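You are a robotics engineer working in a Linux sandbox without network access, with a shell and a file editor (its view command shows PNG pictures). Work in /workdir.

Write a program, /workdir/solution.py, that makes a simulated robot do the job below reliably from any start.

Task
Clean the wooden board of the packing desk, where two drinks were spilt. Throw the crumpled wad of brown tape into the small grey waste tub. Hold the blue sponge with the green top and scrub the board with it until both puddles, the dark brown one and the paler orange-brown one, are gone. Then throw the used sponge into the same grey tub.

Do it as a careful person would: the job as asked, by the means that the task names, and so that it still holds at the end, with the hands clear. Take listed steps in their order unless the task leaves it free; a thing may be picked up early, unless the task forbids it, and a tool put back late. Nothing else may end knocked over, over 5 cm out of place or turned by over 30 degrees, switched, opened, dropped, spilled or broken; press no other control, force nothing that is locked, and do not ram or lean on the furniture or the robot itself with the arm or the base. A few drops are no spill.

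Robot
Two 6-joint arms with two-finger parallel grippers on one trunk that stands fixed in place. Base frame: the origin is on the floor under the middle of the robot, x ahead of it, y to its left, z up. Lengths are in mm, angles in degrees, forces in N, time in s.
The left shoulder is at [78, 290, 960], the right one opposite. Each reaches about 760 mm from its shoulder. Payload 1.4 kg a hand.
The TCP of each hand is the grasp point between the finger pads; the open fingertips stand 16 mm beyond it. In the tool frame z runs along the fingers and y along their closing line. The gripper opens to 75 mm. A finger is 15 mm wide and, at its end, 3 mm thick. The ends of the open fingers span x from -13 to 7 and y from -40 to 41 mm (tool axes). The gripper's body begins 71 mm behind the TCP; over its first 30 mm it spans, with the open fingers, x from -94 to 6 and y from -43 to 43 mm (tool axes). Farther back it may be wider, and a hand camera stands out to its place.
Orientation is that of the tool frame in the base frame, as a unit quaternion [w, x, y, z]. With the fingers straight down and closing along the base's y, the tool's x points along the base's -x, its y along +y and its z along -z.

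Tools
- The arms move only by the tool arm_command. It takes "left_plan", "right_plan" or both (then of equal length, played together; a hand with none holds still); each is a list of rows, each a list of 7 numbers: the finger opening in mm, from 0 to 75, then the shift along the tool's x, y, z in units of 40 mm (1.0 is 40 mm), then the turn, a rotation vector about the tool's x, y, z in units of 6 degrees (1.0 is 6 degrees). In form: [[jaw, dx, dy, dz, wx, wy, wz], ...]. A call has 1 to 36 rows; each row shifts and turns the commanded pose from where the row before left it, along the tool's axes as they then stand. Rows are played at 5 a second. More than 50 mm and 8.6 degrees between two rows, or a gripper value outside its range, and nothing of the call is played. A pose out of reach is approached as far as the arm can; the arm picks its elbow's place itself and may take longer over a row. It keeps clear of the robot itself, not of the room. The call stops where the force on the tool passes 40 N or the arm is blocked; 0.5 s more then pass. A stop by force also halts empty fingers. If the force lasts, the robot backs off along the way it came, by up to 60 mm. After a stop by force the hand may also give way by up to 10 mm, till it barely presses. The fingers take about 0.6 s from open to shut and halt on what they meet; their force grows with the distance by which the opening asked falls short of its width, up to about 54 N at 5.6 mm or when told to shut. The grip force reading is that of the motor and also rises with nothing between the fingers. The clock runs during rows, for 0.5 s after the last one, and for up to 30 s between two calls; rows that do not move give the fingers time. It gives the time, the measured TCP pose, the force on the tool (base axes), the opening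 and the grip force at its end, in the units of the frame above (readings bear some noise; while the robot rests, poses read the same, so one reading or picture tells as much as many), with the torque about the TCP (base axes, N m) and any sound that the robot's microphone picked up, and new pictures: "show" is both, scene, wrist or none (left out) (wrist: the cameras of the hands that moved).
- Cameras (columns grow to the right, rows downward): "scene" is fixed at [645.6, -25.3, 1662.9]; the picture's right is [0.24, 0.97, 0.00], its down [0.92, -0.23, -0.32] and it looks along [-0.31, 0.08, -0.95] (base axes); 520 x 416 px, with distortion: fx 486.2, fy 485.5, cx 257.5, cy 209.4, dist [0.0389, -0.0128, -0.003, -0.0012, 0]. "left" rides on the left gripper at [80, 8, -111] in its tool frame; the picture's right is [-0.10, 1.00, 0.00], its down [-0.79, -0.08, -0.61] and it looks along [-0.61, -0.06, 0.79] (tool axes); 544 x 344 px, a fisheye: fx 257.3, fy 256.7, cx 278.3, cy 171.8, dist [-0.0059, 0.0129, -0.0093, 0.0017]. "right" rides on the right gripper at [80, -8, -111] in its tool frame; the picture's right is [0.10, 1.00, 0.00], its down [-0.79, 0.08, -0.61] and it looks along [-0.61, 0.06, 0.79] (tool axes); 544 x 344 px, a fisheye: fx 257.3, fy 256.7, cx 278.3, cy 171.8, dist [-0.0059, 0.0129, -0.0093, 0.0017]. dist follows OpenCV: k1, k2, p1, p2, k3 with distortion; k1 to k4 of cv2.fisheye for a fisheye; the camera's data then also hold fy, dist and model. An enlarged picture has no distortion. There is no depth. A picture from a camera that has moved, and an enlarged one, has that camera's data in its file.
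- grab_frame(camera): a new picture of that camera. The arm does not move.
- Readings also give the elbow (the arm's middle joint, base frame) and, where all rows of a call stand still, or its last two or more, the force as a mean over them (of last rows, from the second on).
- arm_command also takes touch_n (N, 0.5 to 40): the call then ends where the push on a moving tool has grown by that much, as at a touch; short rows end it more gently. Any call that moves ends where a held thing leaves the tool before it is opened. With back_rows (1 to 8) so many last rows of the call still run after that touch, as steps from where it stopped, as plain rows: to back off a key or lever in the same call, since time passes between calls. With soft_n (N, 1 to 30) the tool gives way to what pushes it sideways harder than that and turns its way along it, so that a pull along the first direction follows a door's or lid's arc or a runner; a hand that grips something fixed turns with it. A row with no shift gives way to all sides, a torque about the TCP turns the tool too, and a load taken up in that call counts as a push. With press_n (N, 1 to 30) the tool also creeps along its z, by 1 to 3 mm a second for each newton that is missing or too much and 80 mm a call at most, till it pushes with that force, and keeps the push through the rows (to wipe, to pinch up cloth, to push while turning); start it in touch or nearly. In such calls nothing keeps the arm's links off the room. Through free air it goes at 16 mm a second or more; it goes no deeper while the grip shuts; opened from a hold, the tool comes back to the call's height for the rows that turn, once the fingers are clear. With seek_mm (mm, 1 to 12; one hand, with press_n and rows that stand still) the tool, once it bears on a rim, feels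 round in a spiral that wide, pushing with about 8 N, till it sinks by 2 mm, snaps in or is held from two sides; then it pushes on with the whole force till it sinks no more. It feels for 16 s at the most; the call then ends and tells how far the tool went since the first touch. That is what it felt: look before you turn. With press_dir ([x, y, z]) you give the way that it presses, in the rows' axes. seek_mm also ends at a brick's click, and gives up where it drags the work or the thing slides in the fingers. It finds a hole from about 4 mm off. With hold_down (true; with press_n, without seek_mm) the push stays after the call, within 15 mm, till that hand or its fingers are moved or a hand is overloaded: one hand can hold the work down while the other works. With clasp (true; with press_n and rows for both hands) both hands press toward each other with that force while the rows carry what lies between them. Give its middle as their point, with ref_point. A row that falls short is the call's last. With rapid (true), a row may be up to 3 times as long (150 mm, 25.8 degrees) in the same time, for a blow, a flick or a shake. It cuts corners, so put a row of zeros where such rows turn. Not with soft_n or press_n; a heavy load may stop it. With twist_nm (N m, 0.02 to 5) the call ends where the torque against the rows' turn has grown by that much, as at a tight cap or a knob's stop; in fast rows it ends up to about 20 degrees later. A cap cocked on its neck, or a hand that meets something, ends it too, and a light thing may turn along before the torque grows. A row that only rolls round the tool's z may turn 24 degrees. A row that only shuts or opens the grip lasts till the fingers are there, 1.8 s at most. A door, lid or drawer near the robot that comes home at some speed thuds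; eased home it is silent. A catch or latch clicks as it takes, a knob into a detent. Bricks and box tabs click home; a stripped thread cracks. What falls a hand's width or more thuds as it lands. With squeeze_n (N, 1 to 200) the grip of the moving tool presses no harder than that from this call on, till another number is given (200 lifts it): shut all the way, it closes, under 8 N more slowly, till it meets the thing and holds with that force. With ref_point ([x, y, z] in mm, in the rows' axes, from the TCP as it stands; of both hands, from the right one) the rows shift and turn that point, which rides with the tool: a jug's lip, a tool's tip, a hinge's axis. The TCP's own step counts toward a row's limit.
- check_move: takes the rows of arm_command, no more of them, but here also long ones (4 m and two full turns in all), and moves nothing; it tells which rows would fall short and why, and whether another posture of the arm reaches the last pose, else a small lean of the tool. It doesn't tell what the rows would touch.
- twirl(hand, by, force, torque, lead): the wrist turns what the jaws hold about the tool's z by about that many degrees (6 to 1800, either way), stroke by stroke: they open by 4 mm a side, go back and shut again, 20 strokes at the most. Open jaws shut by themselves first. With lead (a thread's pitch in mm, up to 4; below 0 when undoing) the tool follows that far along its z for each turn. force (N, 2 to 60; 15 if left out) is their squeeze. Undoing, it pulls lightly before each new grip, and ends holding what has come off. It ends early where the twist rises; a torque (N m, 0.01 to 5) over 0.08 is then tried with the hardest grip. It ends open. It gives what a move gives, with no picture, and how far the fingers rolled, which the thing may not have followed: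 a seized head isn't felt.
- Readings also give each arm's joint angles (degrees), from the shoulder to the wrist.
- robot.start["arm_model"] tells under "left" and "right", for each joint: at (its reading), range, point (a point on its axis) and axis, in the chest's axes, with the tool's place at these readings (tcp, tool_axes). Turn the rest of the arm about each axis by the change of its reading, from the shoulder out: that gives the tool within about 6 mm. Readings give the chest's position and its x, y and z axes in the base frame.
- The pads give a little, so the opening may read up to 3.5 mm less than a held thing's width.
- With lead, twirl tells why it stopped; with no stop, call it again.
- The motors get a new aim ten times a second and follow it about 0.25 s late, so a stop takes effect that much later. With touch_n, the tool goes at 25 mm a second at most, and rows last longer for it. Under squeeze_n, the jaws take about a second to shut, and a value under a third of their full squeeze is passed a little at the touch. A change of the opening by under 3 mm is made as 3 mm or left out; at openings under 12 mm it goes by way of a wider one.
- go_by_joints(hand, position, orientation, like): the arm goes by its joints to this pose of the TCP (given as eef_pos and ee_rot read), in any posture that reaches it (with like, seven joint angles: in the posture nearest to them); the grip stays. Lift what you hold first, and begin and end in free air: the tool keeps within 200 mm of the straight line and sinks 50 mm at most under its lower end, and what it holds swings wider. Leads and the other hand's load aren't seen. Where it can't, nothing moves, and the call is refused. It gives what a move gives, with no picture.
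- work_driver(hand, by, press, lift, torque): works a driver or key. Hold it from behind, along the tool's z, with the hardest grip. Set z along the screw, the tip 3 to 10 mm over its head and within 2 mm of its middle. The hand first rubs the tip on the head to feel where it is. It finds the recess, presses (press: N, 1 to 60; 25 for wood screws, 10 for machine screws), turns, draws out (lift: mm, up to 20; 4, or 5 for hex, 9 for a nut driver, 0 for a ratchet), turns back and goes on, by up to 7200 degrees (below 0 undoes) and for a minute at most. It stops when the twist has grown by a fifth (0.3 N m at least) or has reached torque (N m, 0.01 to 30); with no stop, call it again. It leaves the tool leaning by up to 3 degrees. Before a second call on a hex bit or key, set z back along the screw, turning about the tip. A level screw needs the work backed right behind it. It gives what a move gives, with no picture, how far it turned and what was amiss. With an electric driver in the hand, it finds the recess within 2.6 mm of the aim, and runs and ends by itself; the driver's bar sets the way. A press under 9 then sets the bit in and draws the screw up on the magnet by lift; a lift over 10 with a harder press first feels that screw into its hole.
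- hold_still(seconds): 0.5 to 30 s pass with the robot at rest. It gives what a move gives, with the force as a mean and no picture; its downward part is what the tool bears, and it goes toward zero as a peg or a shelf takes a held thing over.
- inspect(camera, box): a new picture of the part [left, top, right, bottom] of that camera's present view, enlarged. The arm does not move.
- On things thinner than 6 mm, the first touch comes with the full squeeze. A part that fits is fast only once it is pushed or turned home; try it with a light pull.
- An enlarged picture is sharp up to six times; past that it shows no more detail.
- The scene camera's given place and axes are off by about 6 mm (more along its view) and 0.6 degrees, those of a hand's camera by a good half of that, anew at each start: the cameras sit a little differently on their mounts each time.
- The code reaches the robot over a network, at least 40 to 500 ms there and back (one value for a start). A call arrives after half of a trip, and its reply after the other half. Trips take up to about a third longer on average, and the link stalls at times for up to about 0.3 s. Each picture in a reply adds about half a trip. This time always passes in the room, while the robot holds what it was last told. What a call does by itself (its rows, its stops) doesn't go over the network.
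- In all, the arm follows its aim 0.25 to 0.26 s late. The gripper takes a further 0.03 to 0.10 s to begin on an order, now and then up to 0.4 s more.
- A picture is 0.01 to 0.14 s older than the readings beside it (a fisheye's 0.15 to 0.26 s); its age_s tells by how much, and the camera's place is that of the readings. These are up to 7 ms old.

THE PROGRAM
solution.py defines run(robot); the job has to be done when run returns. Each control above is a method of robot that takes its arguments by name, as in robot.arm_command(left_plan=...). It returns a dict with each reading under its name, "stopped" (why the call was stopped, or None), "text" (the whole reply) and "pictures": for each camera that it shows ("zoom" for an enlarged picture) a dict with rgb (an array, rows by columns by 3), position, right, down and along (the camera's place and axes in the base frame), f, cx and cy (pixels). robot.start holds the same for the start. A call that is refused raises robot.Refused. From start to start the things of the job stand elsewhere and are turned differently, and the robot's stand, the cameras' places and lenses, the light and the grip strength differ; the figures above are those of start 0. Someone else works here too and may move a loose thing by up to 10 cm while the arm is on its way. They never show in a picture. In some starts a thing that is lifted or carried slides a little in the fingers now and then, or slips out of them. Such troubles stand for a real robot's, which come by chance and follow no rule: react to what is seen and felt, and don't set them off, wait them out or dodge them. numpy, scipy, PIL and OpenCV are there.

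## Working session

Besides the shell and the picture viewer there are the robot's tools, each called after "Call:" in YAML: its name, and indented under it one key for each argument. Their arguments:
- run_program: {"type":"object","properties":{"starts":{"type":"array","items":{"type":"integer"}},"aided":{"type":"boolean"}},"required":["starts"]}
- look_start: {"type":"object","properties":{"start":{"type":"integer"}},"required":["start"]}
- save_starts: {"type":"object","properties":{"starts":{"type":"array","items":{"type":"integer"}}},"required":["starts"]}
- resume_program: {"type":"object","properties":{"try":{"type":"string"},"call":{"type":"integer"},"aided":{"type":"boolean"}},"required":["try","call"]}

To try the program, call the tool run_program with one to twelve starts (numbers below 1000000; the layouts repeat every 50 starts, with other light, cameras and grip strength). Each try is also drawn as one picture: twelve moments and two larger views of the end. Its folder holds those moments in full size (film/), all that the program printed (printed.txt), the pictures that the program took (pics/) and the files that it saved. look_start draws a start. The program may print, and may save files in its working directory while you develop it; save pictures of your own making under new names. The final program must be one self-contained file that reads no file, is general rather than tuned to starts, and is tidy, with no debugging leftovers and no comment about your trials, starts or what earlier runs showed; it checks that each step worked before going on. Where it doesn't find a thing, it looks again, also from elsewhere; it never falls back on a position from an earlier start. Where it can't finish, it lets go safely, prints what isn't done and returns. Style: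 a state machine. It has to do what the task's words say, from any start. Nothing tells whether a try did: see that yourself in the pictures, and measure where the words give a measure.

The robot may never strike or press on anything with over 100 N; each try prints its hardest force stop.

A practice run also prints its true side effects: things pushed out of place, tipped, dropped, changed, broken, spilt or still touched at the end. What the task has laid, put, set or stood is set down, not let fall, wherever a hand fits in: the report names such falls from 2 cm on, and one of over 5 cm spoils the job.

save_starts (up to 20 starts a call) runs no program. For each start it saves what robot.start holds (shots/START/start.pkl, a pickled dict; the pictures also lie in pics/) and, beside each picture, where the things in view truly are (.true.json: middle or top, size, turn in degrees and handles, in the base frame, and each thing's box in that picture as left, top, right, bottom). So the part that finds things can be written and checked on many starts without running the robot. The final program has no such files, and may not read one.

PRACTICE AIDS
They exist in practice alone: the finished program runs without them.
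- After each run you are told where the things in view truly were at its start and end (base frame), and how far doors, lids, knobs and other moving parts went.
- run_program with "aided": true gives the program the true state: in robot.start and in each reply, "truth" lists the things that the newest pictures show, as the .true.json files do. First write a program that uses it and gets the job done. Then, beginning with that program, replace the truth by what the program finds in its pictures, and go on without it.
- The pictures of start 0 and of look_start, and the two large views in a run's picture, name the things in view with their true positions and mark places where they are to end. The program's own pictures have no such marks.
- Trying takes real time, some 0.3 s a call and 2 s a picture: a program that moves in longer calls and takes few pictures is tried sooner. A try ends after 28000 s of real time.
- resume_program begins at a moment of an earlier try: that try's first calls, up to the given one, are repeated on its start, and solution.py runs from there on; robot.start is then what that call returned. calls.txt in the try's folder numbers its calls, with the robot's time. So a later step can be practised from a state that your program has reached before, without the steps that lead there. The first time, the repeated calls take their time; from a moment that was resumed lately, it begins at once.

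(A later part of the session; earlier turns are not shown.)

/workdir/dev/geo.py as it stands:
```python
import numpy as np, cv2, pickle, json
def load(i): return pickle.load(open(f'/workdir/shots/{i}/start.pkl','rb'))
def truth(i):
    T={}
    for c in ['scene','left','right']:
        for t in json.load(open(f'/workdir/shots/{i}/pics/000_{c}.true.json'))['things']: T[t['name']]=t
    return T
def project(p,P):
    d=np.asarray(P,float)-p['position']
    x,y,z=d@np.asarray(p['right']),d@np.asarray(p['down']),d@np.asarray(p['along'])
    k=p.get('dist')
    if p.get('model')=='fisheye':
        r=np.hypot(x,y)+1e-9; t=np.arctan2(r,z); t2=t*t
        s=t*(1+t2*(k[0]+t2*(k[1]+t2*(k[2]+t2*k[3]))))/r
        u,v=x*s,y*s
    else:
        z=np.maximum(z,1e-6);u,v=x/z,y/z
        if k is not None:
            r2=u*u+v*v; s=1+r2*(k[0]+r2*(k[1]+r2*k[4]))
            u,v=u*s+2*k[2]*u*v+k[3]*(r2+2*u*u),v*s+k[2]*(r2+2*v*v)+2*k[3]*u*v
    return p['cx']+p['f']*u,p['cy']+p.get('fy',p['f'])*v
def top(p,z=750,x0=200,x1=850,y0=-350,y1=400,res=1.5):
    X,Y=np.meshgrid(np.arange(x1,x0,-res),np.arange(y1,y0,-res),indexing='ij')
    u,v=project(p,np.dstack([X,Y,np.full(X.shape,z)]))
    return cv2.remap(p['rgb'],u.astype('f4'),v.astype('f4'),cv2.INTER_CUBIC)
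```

View /workdir/view/a.png

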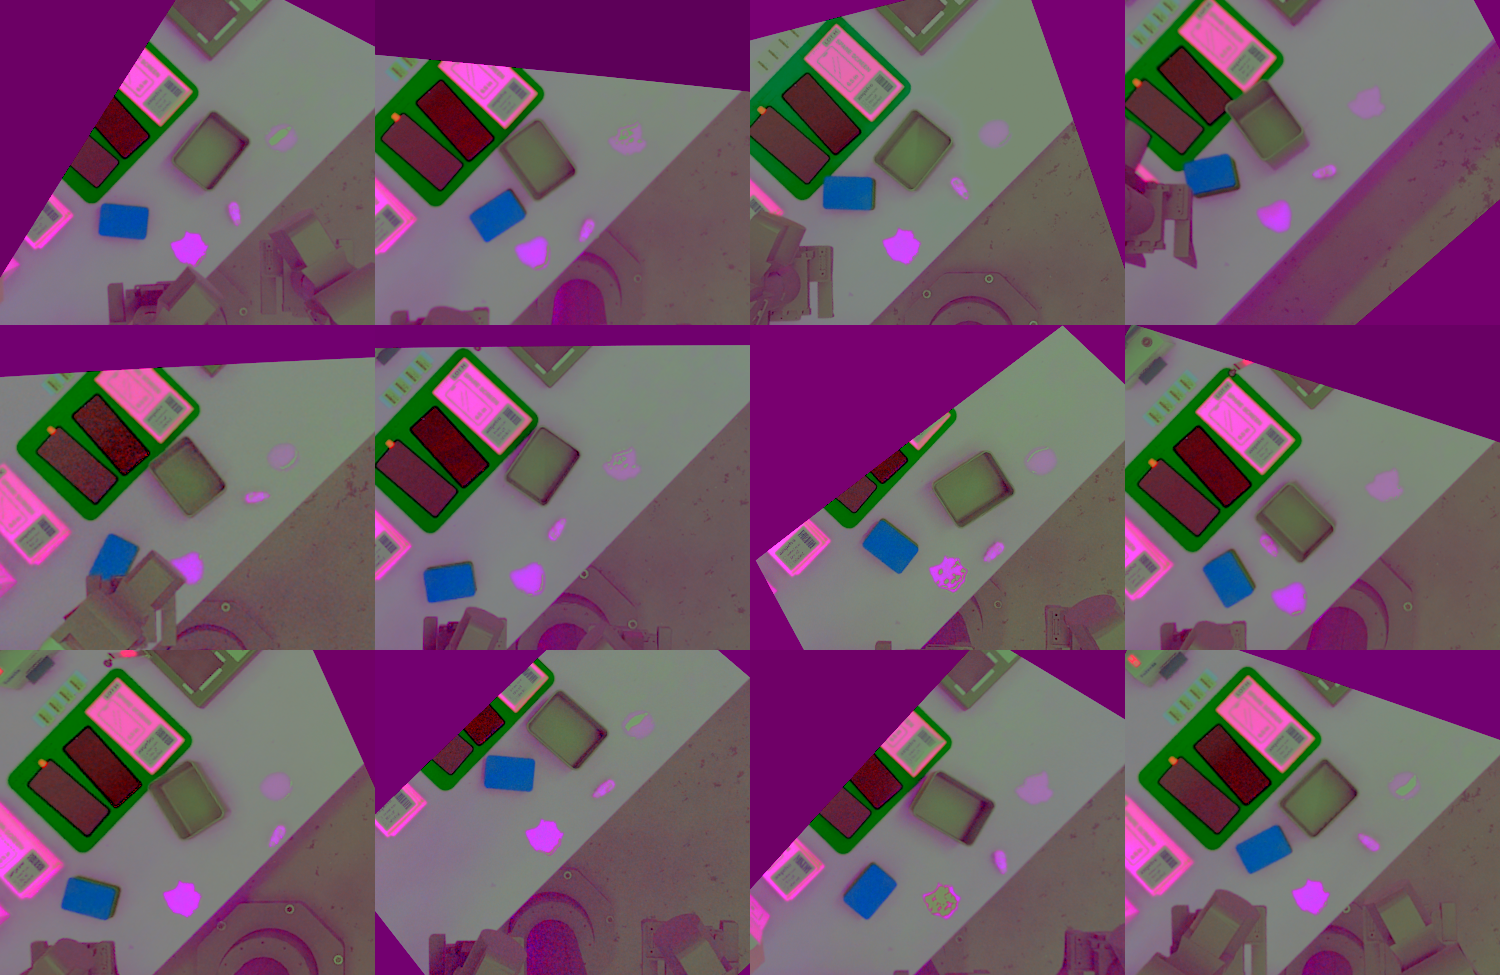

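```bash
mkdir -p /workdir/src; cd /workdir/src; cat > 1_head.py <<'E'
"""Clean the packing desk: bin the tape wad, scrub both puddles away, bin the sponge.

A state machine (see Job.run).  The scene camera finds the things and checks the
result of each step; the hand cameras guide the last centimetres.  Lengths are in
mm and angles in degrees, in the robot's base frame, unless a name says otherwise.
"""
from dataclasses import dataclass, replace

import cv2
import numpy as np
from scipy.optimize import least_squares
from scipy.spatial.transform import Rotation

BOARD_Z = 750.0
WORK_AREA = (200.0, 860.0, -380.0, 440.0)    # x and y limits of what the arms can reach
UP = np.array([0.0, 0.0, 1.0])


# --------------------------------------------------------------------------- geometry

def unit(angle):
    return np.array([np.cos(np.radians(angle)), np.sin(np.radians(angle))])


def bearing(vector):
    return float(np.degrees(np.arctan2(vector[1], vector[0])))


def wrap(angle, period=360.0):
    return (angle + period / 2) % period - period / 2


def at(xy, z):
    return np.array([xy[0], xy[1], z], float)


def tool_axes(heading, tilt, roll=0.0):
    """Fingers down, leaning forward by tilt, rolled about the forward line, facing heading."""
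    lean = Rotation.from_euler("yxz", [-tilt, roll, heading], degrees=True).as_matrix()
    return lean @ np.diag([-1.0, 1.0, -1.0])


@dataclass
class Box:
    """A thing that stands on the board, as an upright box with rounded corners."""
    xy: np.ndarray
    yaw: float              # of the long side
    length: float
    width: float
    height: float
    corner: float = 9.0
    foot: float = BOARD_Z

    def local(self, points):
        offset = np.asarray(points)[..., :2] - self.xy
        return offset @ unit(self.yaw), offset @ unit(self.yaw + 90)

    def outline_distance(self, points):
        """Signed distance to the outline as seen from above; negative inside."""
        along, across = self.local(points)
        a = np.abs(along) - self.length / 2 + self.corner
        b = np.abs(across) - self.width / 2 + self.corner
        return (np.hypot(np.maximum(a, 0), np.maximum(b, 0))
                + np.minimum(np.maximum(a, b), 0) - self.corner)

    def distance(self, points):
        side = self.outline_distance(points)
        above = np.asarray(points)[..., 2] - self.foot - self.height
        return (np.hypot(np.maximum(side, 0), np.maximum(above, 0))
                + np.minimum(np.maximum(side, above), 0))

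    def grid(self, n=5):
        """Points that cover the footprint."""
        a, b = np.meshgrid(np.linspace(-0.5, 0.5, n), np.linspace(-0.5, 0.5, n))
        return (self.xy + np.outer(a.ravel() * self.length, unit(self.yaw))
                + np.outer(b.ravel() * self.width, unit(self.yaw + 90)))


TUB = Box(np.zeros(2), 0.0, 130.0, 100.0, 60.0, corner=14.0)
SPONGE = Box(np.zeros(2), 0.0, 90.0, 60.0, 32.0, corner=8.0)
WAD = Box(np.zeros(2), 0.0, 50.0, 26.0, 20.0, corner=10.0)

E
cat > 2_vision.py <<'E'

# ----------------------------------------------------------------------------- vision

def project(picture, points):
    """Columns and rows at which a picture shows these points."""
    offset = np.asarray(points, float) - picture["position"]
    x, y, z = (offset @ np.asarray(picture[axis]) for axis in ("right", "down", "along"))
    k = picture.get("dist")
    if picture.get("model") == "fisheye":
        radius = np.hypot(x, y) + 1e-9
        angle = np.minimum(np.arctan2(radius, z), 1.5)
        scale = angle * np.polyval([k[3], k[2], k[1], k[0], 1.0], angle ** 2) / radius
        u, v = x * scale, y * scale
    else:
        u, v = x / np.maximum(z, 1e-3), y / np.maximum(z, 1e-3)
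        if k is not None:
            r2 = np.minimum(u * u + v * v, 1.5)
            scale = np.polyval([k[4], k[1], k[0], 1.0], r2)
            u, v = (u * scale + 2 * k[2] * u * v + k[3] * (r2 + 2 * u * u),
                    v * scale + 2 * k[3] * u * v + k[2] * (r2 + 2 * v * v))
    return picture["cx"] + picture["f"] * u, picture["cy"] + picture.get("fy", picture["f"]) * v


def around(xy, reach):
    return xy[0] - reach, xy[0] + reach, xy[1] - reach, xy[1] + reach


@dataclass
class Blob:
    mask: np.ndarray
    points: np.ndarray
    xy: np.ndarray
    area: float
    length: float
    width: float
    yaw: float


class View:
    """A picture laid flat on the board, with its colours told relative to the wood."""

    def __init__(self, picture, area=WORK_AREA, cell=1.5):
        self.camera = np.asarray(picture["position"], float)
        self.origin, self.cell = np.array([area[0], area[2]], float), cell
        x, y = np.meshgrid(np.arange(area[0], area[1], cell), np.arange(area[2], area[3], cell),
                           indexing="ij")
        self.xy = np.dstack([x, y])
        u, v = project(picture, np.dstack([x, y, np.full_like(x, BOARD_Z)]))
        rows, columns = picture["rgb"].shape[:2]
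        self.seen = (u > 1) & (u < columns - 2) & (v > 1) & (v < rows - 2)
        if picture.get("model") == "fisheye":
            self.seen &= np.hypot(u - picture["cx"], v - picture["cy"]) < 0.98 * picture["f"]
        self.rgb = cv2.remap(cv2.GaussianBlur(picture["rgb"].astype("f4"), (0, 0), 0.6),
                             u.astype("f4"), v.astype("f4"), cv2.INTER_LINEAR)
        log = np.log(self.rgb + 4)
        colour = np.dstack([log[..., 0] - log[..., 1], log[..., 1] - log[..., 2], log[..., 1]])
        self.red, self.yellow, self.light = np.moveaxis(colour - self._wood_colour(colour), 2, 0)
        self.glare = self.rgb[..., 0] > 250
        warmth = self.red + self.yellow
        self.brown = np.where(self.seen, warmth + 0.3 * np.minimum(self.light, 0), 0)
        self.wood = self.seen & (self.light > -0.9) & (np.abs(self.red) < 0.13) & (
            (np.abs(warmth) < 0.2) | self.glare & (warmth < 0))
        self.dark = self.light < -1.25
        self.board = self._board()

    def _wood_colour(self, colour):
        """The commonest colour among the light, warm pixels."""
        red, yellow, light = np.moveaxis(colour, 2, 0)
        likely = (self.seen & (self.rgb[..., 0] < 250) & (red > -0.06) & (red < 0.3)
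                  & (yellow > -0.03) & (yellow < 0.45) & (red + yellow > 0.04) & (light > 4.1))
        if likely.sum() < 50:
            return np.array([0.08, 0.12, 5.1])
        samples = colour[likely]
        samples = samples[samples[:, 2] > np.percentile(samples[:, 2], 80) - 0.35]
        return np.median(samples, axis=0)

    def _board(self):
        """The convex outline of the wood, and so of the board with all that stands on it."""
        board = np.zeros(self.seen.shape, "u1")
        patches = self.blobs(self.opened(self.wood, 14), 1500)
        if patches:
            main = [p for p in patches if p.area > 0.2 * patches[0].area]
            cells = np.argwhere(np.any([p.mask for p in main], axis=0))
            cv2.fillConvexPoly(board, cv2.convexHull(cells[:, ::-1].astype("i4")), 1)
        return board > 0

    def _morph(self, mask, operation, size):
        n = 2 * max(1, round(size / self.cell / 2)) + 1
        disc = cv2.getStructuringElement(cv2.MORPH_ELLIPSE, (n, n))
        return cv2.morphologyEx(mask.astype("u1"), operation, disc) > 0

    def opened(self, mask, size):
        return self._morph(mask, cv2.MORPH_OPEN, size)

    def closed(self, mask, size):
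        return self._morph(mask, cv2.MORPH_CLOSE, size)

    def grown(self, mask, margin):
        return self._morph(mask, cv2.MORPH_DILATE, 2 * margin)

    def depth_in(self, mask):
        """For each cell, how far inside the mask it lies."""
        padded = np.pad(mask.astype("u1"), 1)
        return cv2.distanceTransform(padded, cv2.DIST_L2, 5)[1:-1, 1:-1] * self.cell

    def sample(self, layer, points):
        cells = np.round((np.asarray(points)[..., :2] - self.origin) / self.cell).astype(int)
        cells = np.clip(cells, 0, np.array(layer.shape[:2]) - 1)
        return layer[cells[..., 0], cells[..., 1]]

    def blobs(self, mask, least_area):
        """The mask's connected patches, largest first."""
        count, labels, stats, _ = cv2.connectedComponentsWithStats(mask.astype("u1"))
        found = []
        for label in range(1, count):
            area = stats[label, cv2.CC_STAT_AREA] * self.cell ** 2
            if area >= least_area:
                patch = labels == label
                points = self.xy[patch]
                offsets = points - points.mean(axis=0)
                axes = np.linalg.eigh(offsets.T @ offsets)[1]
                width, length = np.ptp(offsets @ axes, axis=0) + self.cell
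                found.append(Blob(patch, points, points.mean(axis=0), area, length, width,
                                  bearing(axes[:, 1])))
        return sorted(found, key=lambda blob: -blob.area)

    def raised(self, points, z):
        """Where things lie that appear at these points of the board but are at height z."""
        share = (self.camera[2] - z) / (self.camera[2] - BOARD_Z)
        return self.camera[:2] + (points - self.camera[:2]) * share

    def box_distance(self, box, points):
        """Signed distance by which the sight lines to these points pass the box."""
        levels = box.foot + box.height * np.linspace(0, 1, 7)
        return np.min([box.outline_distance(self.raised(points, z)) for z in levels], axis=0)

    def fit_box(self, blob, shape, hidden, free_height=False):
        """Place the shape so that its silhouette meets the blob's; gives (box, misfit).

        The hand's true height is not known well, so for its camera the shape may also
        rise or sink.
        """
        rim = max(cv2.findContours(blob.mask.astype("u1"), cv2.RETR_EXTERNAL,
                                   cv2.CHAIN_APPROX_NONE)[0], key=len)[:, 0, ::-1]
        inner = (rim > 0).all(axis=1) & (rim < np.array(blob.mask.shape) - 1).all(axis=1)
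        rim = rim[inner & ~self.grown(hidden | ~self.seen, 3)[rim[:, 0], rim[:, 1]]]
        if len(rim) * self.cell < shape.length:
            return None, np.inf
        points = self.xy[rim[:, 0], rim[:, 1]][::max(1, len(rim) // 120)]

        def placed(p):
            return replace(shape, xy=p[:2], yaw=p[2], foot=shape.foot + p[3] * free_height)

        def misses(p):
            return np.append(self.box_distance(placed(p), points) + self.cell / 2, p[3] / 12)

        middle = self.raised(blob.xy, shape.foot + shape.height / 2)
        best = min((least_squares(misses, [*middle, blob.yaw + turn, 0.0], loss="cauchy",
                                  f_scale=2.5, diff_step=1e-4, max_nfev=40)
                    for turn in (0, 45, 90, 135)), key=lambda fit: fit.cost)
        return placed(best.x), float(np.mean(np.minimum(np.abs(best.fun), 10)))

    def best_box(self, blobs, shape, hidden, free_height, tolerance):
        fits = [self.fit_box(blob, shape, hidden, free_height) for blob in blobs[:4]]
        box, misfit = min(fits, key=lambda fit: fit[1], default=(None, np.inf))
        self.misfit = misfit
        return box if misfit < tolerance else None

    def green(self):
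        return self.seen & (self.red < -0.33) & (self.yellow > -0.1) & (self.light < -0.1)

    def find_tub(self, close_up=False):
        grey = (self.seen & (self.red < -0.07) & (self.red > -0.45)
                & (self.yellow < -0.12) & (self.yellow > -0.55) & (self.light > -2.2))
        grey = self.opened(self.closed(grey & self.board, 4), 16)
        return self.best_box(self.blobs(grey, 6000), TUB, ~self.board, close_up, 3.5)

    def find_sponge(self, close_up=False):
        """The sponge, found by its green layer."""
        layer = replace(SPONGE, foot=BOARD_Z + 24, height=8.0)
        green = self.opened(self.closed(self.green(), 4), 8)
        top = self.best_box(self.blobs(green, 2500), layer, self.dark & ~green & close_up,
                            close_up, 3.0)
        return top and replace(top, foot=top.foot - 24, height=SPONGE.height)

    def brown_patches(self):
        """Brown patches on the board, leaving out the redder packaging."""
        packaging = self.opened((self.red > 0.55) & (self.red > 1.15 * self.yellow), 5)
        packaging = self.grown(self.closed(packaging, 50), 8)
        plain = self.opened(self.wood & ~self.glare, 6).astype("f4")
        blur = lambda layer: cv2.GaussianBlur(layer.astype("f4"), (0, 0), 35 / self.cell)
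        weight = plain * (np.abs(self.brown) < 0.07)
        brown = self.brown - blur(self.brown * weight) / (blur(weight) + 0.02)
        light = self.light - blur(self.light * plain) / (blur(plain) + 0.02)
        usable = self.seen & self.grown(self.board, 6) & ~packaging & (light > -1.7)
        tinted = usable & (brown > 0.075) & (self.red > 0.0)
        glint = usable & (light > 0.1) & (brown < -0.04) & self.grown(tinted, 10)
        mask = self.opened(self.closed(tinted | glint, 5), 6)
        return [(blob, float(np.percentile(brown[blob.mask], 90))) for blob in self.blobs(mask, 150)]
E
cd ../dev; cat > t1.py <<'E'
import sys,time
from geo import load,truth
exec(open('../src/1_head.py').read()+open('../src/2_vision.py').read())
np.set_printoptions(precision=0,suppress=True)
for i in range(40):
    t0=time.time()
    s=load(i);T=truth(i);v=View(s['pictures']['scene'])
    tub=v.find_tub();m1=v.misfit;sp=v.find_sponge();m2=v.misfit
    o=f'{i} '
    if tub: o+=f"tub {tub.xy-T['desk waste tub']['centre'][:2]} {wrap(tub.yaw-T['desk waste tub']['yaw']-90,180):.0f}"
    o+=f' ({m1:.1f})'
    if sp: o+=f" sp {sp.xy-T['sponge']['centre'][:2]}"
    o+=f' ({m2:.1f})'
    for b,st in v.brown_patches():
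        d=v.raised(b.xy,760)-T['tape wad']['centre'][:2]
        o+=f" | {'W'+str(d) if np.linalg.norm(d)<30 else 'r%d'%np.linalg.norm(b.xy-[60,-300])} {b.length:.0f}x{b.width:.0f} {st:.2f}"
    print(o,f'{time.time()-t0:.1f}s')
E
python3 t1.py
```

```text
0 tub [-12.   9.] -0 (0.8) sp [-10.   8.] (0.8) | r808 146x89 1.41 | r485 77x70 0.78 | r570 64x56 0.25 | r731 95x52 0.82 | W[-11.   8.] 52x24 0.64 | r741 29x30 0.76 | r780 35x25 0.90 0.4s
1 tub [-5.  5.] -0 (0.9) sp [-5.  3.] (0.7) | r435 76x75 0.86 | r533 65x56 0.25 | W[-3.  5.] 51x25 0.71 | r681 51x29 0.81 | r708 30x26 1.04 | r705 48x15 0.67 0.4s
2 tub [-2.  1.] 1 (0.4) sp [-1. -0.] (1.1) | r488 76x70 0.88 | r558 62x53 0.20 | r789 90x58 1.04 | r727 95x51 0.65 | W[-1. -1.] 53x25 0.61 | r726 31x11 0.52 | r755 17x16 0.29 0.4s
3 tub [-10.  -6.] -0 (0.9) sp [-10.  -7.] (0.9) | r802 153x66 1.32 | r477 76x70 0.80 | r546 75x64 0.30 | r716 96x53 0.74 | W[-10. -10.] 53x26 0.67 | r776 30x15 0.78 | r746 19x14 0.12 0.3s
4 tub [-1. -2.] -0 (1.1) sp [-1. -2.] (0.8) | r805 158x93 1.15 | r532 78x71 0.91 | r646 66x57 0.27 | r797 95x54 0.61 | W[ 1. -2.] 54x26 0.68 | r802 64x21 0.31 | r833 43x18 0.69 | r941 31x16 0.48 | r837 24x11 0.70 0.3s
5 tub [-5.  8.] -0 (1.1) sp [-6.  6.] (0.7) | r435 76x72 0.86 | r536 63x49 0.26 | r688 95x55 0.59 | W[-6.  8.] 52x25 0.59 | r857 62x18 0.41 | r778 53x16 0.66 | r675 40x19 0.59 | r728 26x12 0.65 0.4s
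6 tub [-5. 13.] 0 (3.3) sp [-13.  10.] (2.7) | r479 80x74 0.94 | r594 65x56 0.26 | W[-15.   6.] 52x27 0.63 | r826 59x19 0.68 | r740 51x24 0.55 | r908 51x19 0.40 | r774 48x12 0.48 | r750 47x11 0.50 | r789 31x14 0.68 0.5s
7 tub [11. -6.] -0 (0.6) (3.8) | r492 74x70 0.76 | r793 98x73 1.10 | r566 62x54 0.22 | r734 94x51 0.60 | W[14. -6.] 50x26 0.65 | r729 41x20 0.59 | r755 18x16 0.25 0.4s
8 tub [-0. -0.] 0 (1.0) sp [-4.  2.] (1.5) | r534 73x66 0.72 | r795 123x67 0.90 | r623 65x56 0.25 | r786 97x53 0.63 | W[-1.  0.] 52x25 0.66 | r831 31x23 1.09 0.3s
9 tub [-6. -6.] -0 (2.0) sp [-8. -8.] (0.8) | r789 152x79 1.05 | r529 74x60 0.86 | r643 63x54 0.25 | r794 96x58 0.72 | W[-2. -7.] 55x25 0.61 | r939 30x17 0.50 | r832 26x12 0.73 0.5s
10 tub [ 2. 11.] 0 (1.7) sp [1. 9.] (1.0) | r823 190x108 0.63 | r567 82x73 0.22 | r495 79x72 0.81 | W[ 4. 10.] 55x27 0.60 0.5s
11  (4.4) sp [-12.   9.] (0.9) | r535 72x69 0.71 | r622 72x60 0.27 | r787 94x58 0.57 | W[-8. 10.] 52x26 0.50 | r868 44x18 0.71 | r831 35x18 0.65 0.3s
12 tub [225. -27.] -3 (1.0) sp [ -6. -11.] (0.7) | r472 78x72 0.94 | r572 73x61 0.31 | r764 102x69 1.22 | r729 96x56 0.70 | W[-4. -9.] 55x26 0.60 | r888 43x16 0.49 | r702 35x12 0.69 0.5s
13 tub [-13.   6.] -0 (0.7) sp [-12.   7.] (1.1) | r488 72x69 0.72 | r805 137x51 1.07 | r546 62x53 0.22 | r714 78x47 0.67 | W[-12.   7.] 52x25 0.67 | r737 61x27 0.74 | r733 51x21 0.63 0.5s
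14 tub [ 9. -2.] -1 (1.6) sp [ 7. -4.] (0.9) | r777 160x85 1.13 | r485 78x73 0.93 | r587 75x62 0.32 | r746 96x56 0.61 | W[ 7. -7.] 53x26 0.67 | r776 61x21 0.35 | r834 63x19 0.72 | r902 31x18 0.49 | r786 33x15 0.70 0.5s
15 tub [10.  6.] -0 (1.0) sp [11.  5.] (2.2) | r770 119x67 0.65 | r443 70x57 0.75 | r546 59x44 0.23 | r700 95x54 0.51 | W[6. 6.] 52x26 0.59 | r738 45x30 0.71 | r791 65x18 0.67 | r865 61x20 0.38 | r741 34x16 0.65 0.4s
16 tub [7. 0.] -1 (1.0) sp [6. 5.] (2.0) | r489 80x73 0.86 | r585 65x57 0.25 | r745 98x52 0.73 | W[2. 1.] 54x25 0.69 | r725 18x13 0.76 0.2s
17 tub [220.   1.] 80 (0.8) sp [-15.   3.] (1.0) | r801 144x56 1.07 | r483 74x69 0.74 | r549 74x60 0.28 | r742 90x58 0.67 | r720 96x52 0.56 | W[-15.   3.] 54x26 0.60 0.5s
18 tub [ -3. -12.] 1 (1.0) sp [ -4. -12.] (1.4) | r421 78x75 0.75 | r701 121x77 1.17 | r532 65x55 0.26 | r667 78x22 0.42 | W[ -2. -17.] 54x26 0.63 | r672 36x32 0.83 0.2s
19 tub [-5. 13.] 0 (0.9) sp [-8. 15.] (0.6) | r793 178x109 1.23 | r488 77x72 0.86 | r602 66x55 0.21 | r752 97x56 0.61 | W[-8. 10.] 54x26 0.62 | r902 56x18 0.47 | r790 21x18 0.63 0.3s
20  (3.5) sp [-4.  7.] (0.6) | r487 77x73 0.80 | r602 65x56 0.25 | r753 94x57 0.63 | W[-6.  9.] 50x27 0.65 | r907 58x21 0.38 | r719 31x17 0.61 | r792 26x12 0.69 0.5s
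21 tub [-18.  16.] -0 (1.9) sp [-17.  16.] (0.7) | r784 159x78 1.35 | r443 73x69 0.70 | r501 75x61 0.33 | r673 96x52 0.65 | r708 61x30 0.60 | W[-17.  16.] 52x24 0.42 0.4s
22 tub [-17.  12.] -0 (1.0) sp [-18.  12.] (1.5) | r787 114x99 1.16 | r480 78x71 0.84 | r566 63x56 0.24 | r721 81x45 0.75 | W[-17.  10.] 52x25 0.67 | r745 53x19 0.72 | r792 23x17 0.67 0.2s
23 tub [-3. 22.] 4 (2.5) sp [-5. 20.] (0.5) | r785 123x84 1.34 | r444 78x73 0.93 | r538 67x55 0.27 | r698 95x56 0.74 | W[-2. 15.] 53x27 0.62 | r757 62x23 0.28 | r791 63x14 0.74 | r869 45x18 0.43 | r738 25x11 0.71 0.5s
24 tub [15.  8.] -0 (1.2) sp [14.  9.] (1.6) | r551 78x71 0.86 | r796 120x56 0.92 | r664 65x57 0.24 | r812 96x45 0.73 | W[15.  5.] 54x25 0.62 | r833 40x12 0.62 0.2s
25 tub [ 2. -5.] -1 (0.7) (4.1) | r765 125x61 0.59 | r692 111x67 0.68 | r434 76x67 0.69 | r534 61x50 0.23 | r688 95x52 0.46 | W[-2. -7.] 50x25 0.58 | r820 69x15 1.09 | r848 53x20 0.47 0.5s
26 tub [ 10. -13.] -1 (0.8) sp [ 10. -12.] (0.7) | r804 144x99 1.24 | r486 72x62 0.73 | r585 65x56 0.25 | r732 78x46 0.75 | W[  7. -15.] 53x25 0.64 | r895 50x15 0.52 | r784 30x24 0.62 0.4s
27 tub [-6.  0.] -0 (1.5) sp [-12.  -5.] (0.6) | r737 130x67 0.65 | r472 78x71 0.83 | r778 103x52 0.60 | r570 64x54 0.26 | r729 94x55 0.58 | W[-8. -8.] 52x26 0.59 | r815 63x17 0.68 | r771 35x18 0.64 | r890 33x18 0.44 0.5s
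28 tub [ 3. -1.] -1 (1.2) sp [-1.  0.] (1.4) | r778 155x103 1.23 | r481 79x73 0.88 | r580 66x55 0.25 | r742 98x58 0.65 | W[ 2. -4.] 54x25 0.61 | r833 63x17 0.71 | r779 44x20 0.32 | r783 31x13 0.67 | r904 19x17 0.55 0.5s
29 tub [-3.  2.] 0 (1.1) sp [0. 5.] (1.1) | r534 78x72 0.93 | r797 122x66 0.71 | r619 62x54 0.25 | r786 95x54 0.65 | W[-8.  5.] 52x25 0.67 | r825 29x12 0.69 | r856 27x11 0.72 0.5s
30 tub [-10.   1.] -0 (1.6) sp [-15.   5.] (1.9) | r776 177x98 1.35 | r424 80x74 0.80 | r552 75x64 0.31 | r695 98x56 0.70 | W[-15.   1.] 56x26 0.51 | r667 46x28 0.67 | r842 55x15 0.59 0.4s
31 tub [-1. 20.] 1 (3.2) sp [-6. 15.] (0.9) | r539 78x70 0.81 | r647 62x51 0.24 | r804 95x57 0.55 | W[-5. 17.] 53x27 0.47 | r845 31x14 0.64 0.3s
32 tub [-4. -4.] -0 (0.5) sp [-4. -5.] (1.0) | r824 155x123 1.21 | r529 76x70 0.73 | r617 67x58 0.27 | r778 96x51 0.74 | W[-4. -3.] 53x26 0.54 0.3s
33 tub [-7. -1.] -1 (0.8) sp [-7.  1.] (1.2) | r709 106x110 0.66 | r744 103x80 0.63 | r528 73x62 0.32 | r425 71x64 0.38 | r685 64x23 0.50 | r718 70x25 1.06 | W[-6. -1.] 51x27 0.65 0.2s
34 tub [-3.  5.] 0 (1.6) sp [-5.  4.] (0.8) | r434 77x71 0.89 | r562 64x56 0.27 | r748 112x30 1.32 | r704 96x55 0.65 | r718 70x24 0.32 | W[-4.  1.] 53x24 0.65 | r849 58x17 0.48 | r742 36x14 0.71 0.5s
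35 tub [266. -24.] -1 (0.9) sp [-0. 11.] (1.9) | r495 78x73 0.93 | r561 64x55 0.25 | r738 87x50 0.79 | W[-4.  9.] 52x27 0.68 | r750 38x9 0.57 | r738 26x13 0.67 0.4s
36 tub [12. 13.] 0 (3.2) sp [6. 8.] (1.3) | r809 129x72 1.00 | r544 77x72 0.73 | r655 64x56 0.26 | r812 96x55 0.71 | W[5. 4.] 54x27 0.60 0.5s
37 tub [ -1. -10.] 1 (1.1) sp [ -3. -10.] (1.4) | r779 100x74 0.64 | r478 75x67 0.77 | r602 77x61 0.18 | r748 98x55 0.75 | r743 81x54 1.02 | W[ -2. -10.] 51x23 0.57 | r801 26x13 1.24 | r781 24x11 0.79 0.4s
38 tub [-1. 10.] -0 (0.5) sp [ 1. 10.] (0.8) | r442 77x71 0.85 | r773 149x41 1.27 | r537 63x55 0.21 | r694 95x52 0.63 | W[-3.  8.] 53x25 0.60 | r863 60x17 0.42 | r745 35x13 0.18 | r1013 24x13 -0.06 0.4s
39 tub [-3. -2.] 0 (1.1) sp [-3. -8.] (1.1) | r429 76x73 0.86 | r531 77x68 0.29 | r728 111x46 1.15 | r682 94x52 0.68 | W[-4. -7.] 54x26 0.63 | r841 58x18 0.45 | r676 39x24 0.69 | r994 29x15 -0.05 0.5s
```

```bash
cd /workdir/dev; cat > t2.py <<'E'
import sys,time
from geo import load,truth
from PIL import Image
exec(open('../src/1_head.py').read()+open('../src/2_vision.py').read())
ims=[]
for i in (6,11,12,20,31,36):
    s=load(i);T=truth(i);v=View(s['pictures']['scene'])
    grey = (v.seen & (v.red < -0.07) & (v.red > -0.45) & (v.yellow < -0.12) & (v.yellow > -0.55) & (v.light > -2.2))
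    g2 = v.opened(v.closed(grey & v.board, 4), 16)
    im=v.rgb.clip(0,255).astype('u1').copy()
    for m,c in ((grey,(0,255,0)),(g2,(255,0,0)),(v.board,(255,255,0))):
        cv2.drawContours(im,cv2.findContours(m.astype('u1'),cv2.RETR_LIST,cv2.CHAIN_APPROX_NONE)[0],-1,c,1)
    ims.append(im[::-1,::-1])
Image.fromarray(np.vstack([np.hstack(ims[k:k+3]) for k in range(0,len(ims),3)])).save('../view/a.png')
for i in (2,3,10,17,21,24,37,14):
    s=load(i);T=truth(i);v=View(s['pictures']['scene'])
    for b in v.blobs(v.opened(v.brown>0.35,5),600)[:5]:
        print(i,int(b.area),np.percentile(v.red[b.mask],[10,50,90]).round(2),np.percentile(v.yellow[b.mask],[10,50,90]).round(2),np.percentile(v.light[b.mask],[10,50,90]).round(2),np.percentile((v.red-v.yellow)[b.mask],[10,50,90]).round(2))
E
python3 t2.py
```

```text
2 7717 [0.44 0.59 0.67] [0.19 0.35 0.54] [-0.89 -0.69 -0.52] [0.1  0.22 0.3 ]
2 3008 [0.36 0.42 0.45] [0.53 0.73 0.78] [-1.13 -1.07 -0.99] [-0.33 -0.3  -0.17]
2 2772 [0.44 0.57 0.62] [0.18 0.29 0.39] [-0.66 -0.6  -0.44] [0.22 0.26 0.29]
3 9029 [0.43 0.6  0.69] [0.23 0.39 0.71] [-0.88 -0.66 -0.48] [-0.04  0.15  0.29]
3 7150 [0.45 0.61 0.66] [0.24 0.45 0.57] [-0.6  -0.56 -0.37] [0.09 0.15 0.23]
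3 2502 [0.26 0.35 0.39] [0.42 0.62 0.7 ] [-0.92 -0.85 -0.68] [-0.31 -0.27 -0.17]
3 630 [0.24 0.31 0.35] [0.31 0.4  0.58] [-0.73 -0.63 -0.45] [-0.22 -0.1  -0.05]
10 9261 [0.37 0.49 0.53] [0.14 0.21 0.24] [-0.44 -0.41 -0.3 ] [0.21 0.27 0.31]
10 3885 [0.45 0.58 0.61] [0.19 0.26 0.31] [-0.79 -0.56 -0.44] [0.24 0.3  0.33]
10 3195 [0.35 0.4  0.44] [0.51 0.65 0.68] [-1.01 -0.96 -0.89] [-0.26 -0.24 -0.15]
17 10728 [0.44 0.6  0.65] [0.22 0.43 0.52] [-0.65 -0.61 -0.41] [0.13 0.16 0.2 ]
17 7269 [0.43 0.57 0.68] [0.2  0.36 0.6 ] [-0.86 -0.69 -0.52] [0.07 0.16 0.3 ]
17 2468 [0.26 0.35 0.39] [0.42 0.59 0.67] [-0.97 -0.91 -0.75] [-0.29 -0.25 -0.16]
17 607 [0.22 0.28 0.34] [0.27 0.35 0.49] [-0.67 -0.57 -0.34] [-0.15 -0.08 -0.03]
21 10944 [0.43 0.58 0.7 ] [0.21 0.41 0.76] [-0.81 -0.67 -0.49] [-0.06  0.14  0.3 ]
21 10694 [0.44 0.6  0.65] [0.22 0.45 0.54] [-0.61 -0.55 -0.36] [0.11 0.15 0.2 ]
21 2547 [0.26 0.34 0.38] [0.42 0.57 0.63] [-1.01 -0.93 -0.78] [-0.26 -0.23 -0.16]
21 618 [0.45 0.57 0.6 ] [0.3  0.45 0.5 ] [-1.16 -1.03 -0.85] [0.1  0.12 0.14]
24 2990 [0.37 0.42 0.46] [0.55 0.68 0.74] [-1.09 -1.02 -0.95] [-0.31 -0.26 -0.17]
24 2502 [0.42 0.58 0.68] [0.13 0.31 0.57] [-0.88 -0.69 -0.42] [0.09 0.24 0.34]
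24 947 [0.43 0.52 0.57] [0.27 0.37 0.44] [-1.06 -0.9  -0.78] [0.11 0.15 0.18]
37 6842 [0.42 0.58 0.65] [0.17 0.32 0.53] [-0.65 -0.43 -0.25] [0.12 0.2  0.32]
37 5724 [0.4  0.56 0.6 ] [0.13 0.29 0.39] [-0.32 -0.27 -0.08] [0.21 0.26 0.3 ]
37 3874 [0.4  0.47 0.51] [0.17 0.23 0.32] [-0.76 -0.57 -0.46] [0.18 0.21 0.27]
37 2650 [0.22 0.31 0.35] [0.38 0.53 0.59] [-0.7  -0.63 -0.47] [-0.26 -0.21 -0.15]
14 12177 [0.44 0.58 0.64] [0.19 0.32 0.52] [-0.82 -0.63 -0.49] [0.08 0.24 0.29]
14 9902 [0.42 0.53 0.58] [0.14 0.24 0.28] [-0.5  -0.45 -0.31] [0.26 0.29 0.32]
14 3150 [0.36 0.43 0.47] [0.53 0.73 0.81] [-1.09 -1.02 -0.93] [-0.36 -0.3  -0.17]
14 1478 [0.45 0.54 0.59] [0.28 0.38 0.45] [-1.12 -0.95 -0.82] [0.12 0.15 0.18]
14 636 [0.23 0.29 0.34] [0.31 0.42 0.52] [-0.66 -0.53 -0.38] [-0.18 -0.13 -0.08]
```

View /workdir/view/a.png

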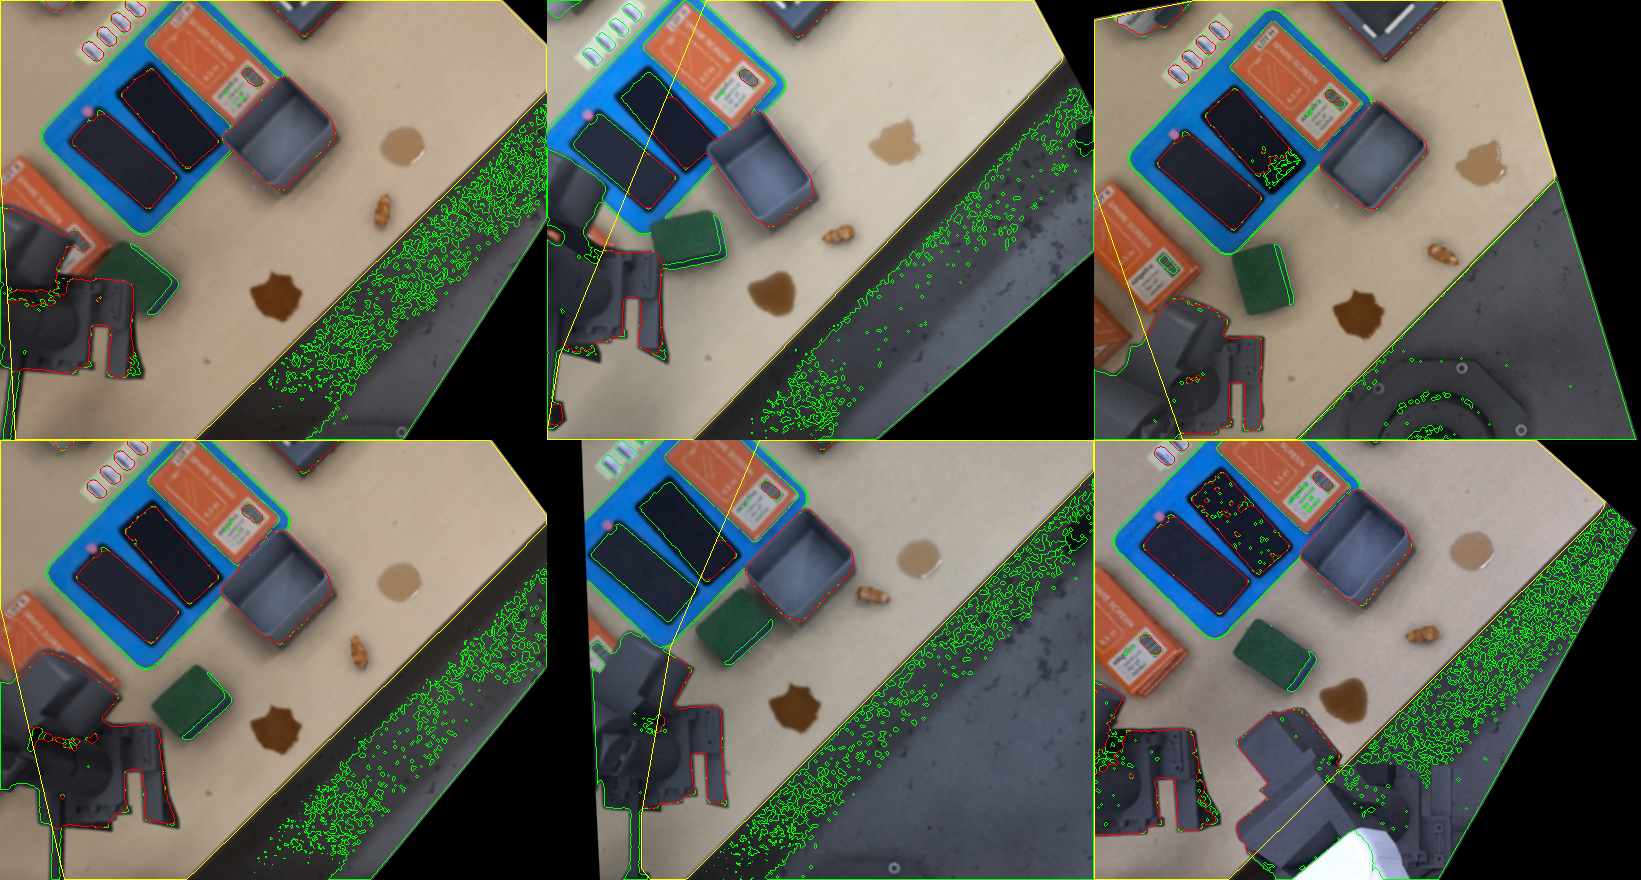

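```bash
cd /workdir/src; python3 - <<'E'
s=open('2_vision.py').read()
a=s.index("    def find_tub"); b=s.index("    def find_sponge")
s=s[:a]+'''    def find_tub(self, close_up=False):
        grey = (self.seen & (self.red + self.yellow + 0.15 * self.light < -0.22) & ~self.glare
                & (self.red > -0.45) & (self.yellow > -0.55) & (self.light > -1.5))
        grey = self.opened(self.closed(grey & self.board, 4), 20)
        blobs = [blob for blob in self.blobs(grey, 10000)
                 if np.percentile(self.light[blob.mask], 90) > -0.9]
        return self.best_box(blobs, TUB, ~self.board, close_up, 3.5)

'''+s[b:]
a=s.index("    def brown_patches")
s=s[:a]+'''    def packaging(self):
        """The red-orange cartons and pouches, with their labels."""
        mask = np.zeros(self.seen.shape, "u1")
        orange = self.seen & (self.red > 0.33) & (self.red > self.yellow + 0.04)
        for blob in self.blobs(self.closed(orange, 8), 700):
            cv2.fillConvexPoly(mask, cv2.convexHull(np.argwhere(blob.mask)[:, ::-1].astype("i4")), 1)
        return mask > 0

    def brown_patches(self):
        """Brown patches with wood around them, each with the strength of its colour."""
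        plain = self.opened(self.wood & ~self.glare, 6).astype("f4")
        blur = lambda layer: cv2.GaussianBlur(layer.astype("f4"), (0, 0), 35 / self.cell)
        weight = plain * (np.abs(self.brown) < 0.07)
        brown = self.brown - blur(self.brown * weight) / (blur(weight) + 0.02)
        light = self.light - blur(self.light * plain) / (blur(plain) + 0.02)
        usable = (self.seen & self.grown(self.board, 6) & (light > -1.7)
                  & ~self.grown(self.packaging(), 8))
        tinted = usable & (brown > 0.075) & (self.red > 0.0)
        glint = usable & (light > 0.1) & (brown < -0.04) & self.grown(tinted, 10)
        patches = []
        for blob in self.blobs(self.opened(self.closed(tinted | glint, 5), 6), 150):
            ring = self.grown(blob.mask, 14) & ~self.grown(blob.mask, 5) & self.seen
            if self.wood[ring].mean() > 0.35 and np.median((self.red - self.yellow)[blob.mask]) < 0.08:
                patches.append((blob, float(np.percentile(brown[blob.mask], 90))))
        return patches
'''
open('2_vision.py','w').write(s)
E
cd ../dev; python3 t1.py
```

```text
0 tub [-12.  10.] 0 (1.2) sp [-10.   8.] (0.8) | r485 77x70 0.78 | r570 64x56 0.25 | W[-11.   8.] 52x24 0.64 0.4s
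1 tub [-4.  7.] 0 (2.6) sp [-5.  3.] (0.7) | r435 76x75 0.86 | r533 65x56 0.25 | W[-3.  5.] 51x25 0.71 0.3s
2 tub [-2.  2.] 0 (1.4) sp [-1. -0.] (1.1) | r488 76x70 0.88 | r558 62x53 0.20 | W[-1. -1.] 53x25 0.61 0.4s
3 tub [-10.  -5.] -0 (1.4) sp [-10.  -7.] (0.9) | r477 76x70 0.80 | r546 75x64 0.30 | W[-10. -10.] 53x26 0.67 | r776 30x15 0.78 0.3s
4 tub [-1. -2.] -0 (1.2) sp [-1. -2.] (0.8) | r532 78x71 0.91 | r646 66x57 0.27 | W[ 1. -2.] 54x26 0.68 0.3s
5 tub [-6.  8.] -1 (1.5) sp [-6.  6.] (0.7) | r435 76x72 0.86 | r536 63x49 0.26 | W[-6.  8.] 52x25 0.59 0.4s
6 tub [-10.   8.] 4 (2.5) sp [-13.  10.] (2.7) | r479 80x74 0.94 | r594 65x56 0.26 | W[-15.   6.] 52x27 0.63 0.4s
7 tub [10. -5.] -0 (1.2) (3.8) | r492 74x70 0.76 | r566 62x54 0.22 | W[14. -6.] 50x26 0.65 0.3s
8 tub [1. 2.] -1 (2.6) sp [-4.  2.] (1.5) | r534 73x66 0.72 | r623 65x56 0.25 | W[-1.  0.] 52x25 0.66 0.3s
9 tub [-5. -5.] -1 (1.7) sp [-8. -8.] (0.8) | r529 74x60 0.86 | r643 63x54 0.25 | W[-2. -7.] 55x25 0.61 0.4s
10 tub [ 2. 11.] 0 (1.5) sp [1. 9.] (1.0) | r567 82x73 0.22 | r495 79x72 0.81 | W[ 4. 10.] 55x27 0.60 0.4s
11 tub [-7. 15.] 1 (2.6) sp [-12.   9.] (0.9) | r535 72x69 0.71 | r622 72x60 0.27 | W[-8. 10.] 52x26 0.50 0.4s
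12 tub [-5. -9.] 0 (1.6) sp [ -6. -11.] (0.7) | r472 78x72 0.94 | r572 73x61 0.31 | W[-4. -9.] 55x26 0.60 0.4s
13 tub [-13.   7.] -0 (1.9) sp [-12.   7.] (1.1) | r488 72x69 0.72 | r546 62x53 0.22 | W[-12.   7.] 52x25 0.67 0.3s
14 tub [ 9. -1.] -2 (1.6) sp [ 7. -4.] (0.9) | r485 78x73 0.93 | r587 75x62 0.32 | W[ 7. -7.] 53x26 0.67 0.3s
15 tub [9. 6.] 1 (1.9) sp [11.  5.] (2.2) | r443 70x57 0.75 | r546 59x44 0.23 | W[6. 6.] 52x26 0.59 0.4s
16 tub [8. 3.] -2 (2.7) sp [6. 5.] (2.0) | r489 80x73 0.86 | r585 65x57 0.25 | W[2. 1.] 54x25 0.69 0.3s
17 tub [-6. 12.] -0 (2.3) sp [-15.   3.] (1.0) | r483 74x69 0.74 | r549 74x60 0.28 | W[-15.   3.] 54x26 0.60 0.3s
18 tub [ -3. -11.] 0 (1.9) sp [ -4. -12.] (1.4) | r421 78x75 0.75 | r532 65x55 0.26 | W[ -2. -17.] 54x26 0.63 0.2s
19 tub [-5. 14.] 0 (1.9) sp [-8. 15.] (0.6) | r488 77x72 0.86 | r602 66x55 0.21 | W[-8. 10.] 54x26 0.62 0.3s
20 tub [-2. 12.] 1 (2.1) sp [-4.  7.] (0.6) | r487 77x73 0.80 | r602 65x56 0.25 | W[-6.  9.] 50x27 0.65 0.5s
21 tub [-17.  18.] -1 (2.0) sp [-17.  16.] (0.7) | r443 73x69 0.70 | r501 75x61 0.33 | W[-17.  16.] 52x24 0.42 0.3s
22 tub [-16.  14.] -2 (2.6) sp [-18.  12.] (1.5) | r480 78x71 0.84 | r566 63x56 0.24 | W[-17.  10.] 52x25 0.67 0.3s
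23 tub [-3. 21.] 2 (1.7) sp [-5. 20.] (0.5) | r444 78x73 0.93 | r538 67x55 0.27 | W[-2. 15.] 53x27 0.62 0.4s
24 tub [17. 11.] -0 (2.5) sp [14.  9.] (1.6) | r551 78x71 0.86 | r664 65x57 0.24 | W[15.  5.] 54x25 0.62 0.3s
25 tub [ 4. -2.] -1 (2.5) (4.1) | r434 76x67 0.69 | r534 61x50 0.23 | W[-2. -7.] 50x25 0.58 0.4s
26 tub [ 11. -10.] -2 (2.7) sp [ 10. -12.] (0.7) | r486 72x62 0.73 | r585 65x56 0.25 | W[  7. -15.] 53x25 0.64 0.3s
27 tub [-7. -1.] -1 (1.5) sp [-12.  -5.] (0.6) | r472 78x71 0.83 | r570 64x54 0.26 | W[-8. -8.] 52x26 0.59 0.4s
28 tub [ 2. -2.] -1 (1.6) sp [-1.  0.] (1.4) | r481 79x73 0.88 | r580 66x55 0.25 | W[ 2. -4.] 54x25 0.61 0.4s
29 tub [-3.  2.] -0 (0.6) sp [0. 5.] (1.1) | r534 78x72 0.93 | r619 62x54 0.25 | W[-8.  5.] 52x25 0.67 0.4s
30 tub [-8.  4.] -0 (3.1) sp [-15.   5.] (1.9) | r424 80x74 0.80 | r552 75x64 0.31 | W[-15.   1.] 56x26 0.51 0.3s
31 tub [-6. 16.] 4 (2.5) sp [-6. 15.] (0.9) | r539 78x70 0.81 | r647 62x51 0.24 | W[-5. 17.] 53x27 0.47 0.3s
32 tub [-3. -2.] 0 (2.6) sp [-4. -5.] (1.0) | r529 76x70 0.73 | r617 67x58 0.27 | W[-4. -3.] 53x26 0.54 0.3s
33 tub [-5.  3.] -1 (3.1) sp [-7.  1.] (1.2) | r528 73x62 0.32 | W[-6. -1.] 51x27 0.65 0.3s
34 tub [-3.  6.] -0 (1.6) sp [-5.  4.] (0.8) | r434 77x71 0.89 | r562 64x56 0.27 | W[-4.  1.] 53x24 0.65 0.4s
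35 tub [264. -25.] -0 (1.0) sp [-0. 11.] (1.9) | r495 78x73 0.93 | r561 64x55 0.25 | W[-4.  9.] 52x27 0.68 0.4s
36 tub [7. 7.] 1 (2.0) sp [6. 8.] (1.3) | r544 77x72 0.73 | r655 64x56 0.26 | W[5. 4.] 54x27 0.60 0.5s
37 tub [-1. -9.] 0 (1.7) sp [ -3. -10.] (1.4) | r478 75x67 0.77 | r602 77x61 0.18 | W[ -2. -10.] 51x23 0.57 0.3s
38 tub [-1. 11.] -0 (1.1) sp [ 1. 10.] (0.8) | r442 77x71 0.85 | r537 63x55 0.21 | W[-3.  8.] 53x25 0.60 0.4s
39 tub [-4. -2.] 1 (1.6) sp [-3. -8.] (1.1) | r429 76x73 0.86 | r531 77x68 0.29 | W[-4. -7.] 54x26 0.63 0.4s
```

```bash
cd /workdir/dev; cat > t2.py <<'E'
import sys,time
from geo import load,truth
from PIL import Image
exec(open('../src/1_head.py').read()+open('../src/2_vision.py').read())
ims=[]
for i in (33,30,22,37,3,17,18,10):
    s=load(i);T=truth(i);c=np.array(T['desk waste tub']['centre'][:2])+[-50,-30];v=View(s['pictures']['scene'],around(c,200),1.0)
    im=v.rgb.clip(0,255).astype('u1').copy()
    grey = (v.seen & (v.red + v.yellow + 0.15 * v.light < -0.22) & ~v.glare & (v.red > -0.45) & (v.yellow > -0.55) & (v.light > -1.5))
    tub=v.find_tub()
    for m,c in [(grey,(0,255,0)),(v.box_distance(tub,v.xy)<0,(255,0,0))]+[(b.mask,(0,0,255)) for b,_ in v.brown_patches()]:
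        cv2.drawContours(im,cv2.findContours(m.astype('u1'),cv2.RETR_LIST,cv2.CHAIN_APPROX_NONE)[0],-1,c,1)
    ims.append(im[::-1,::-1])
Image.fromarray(np.vstack([np.hstack(ims[k:k+4]) for k in range(0,len(ims),4)])).save('../view/a.png')
E
python3 t2.py
```

```text
(no output)
```

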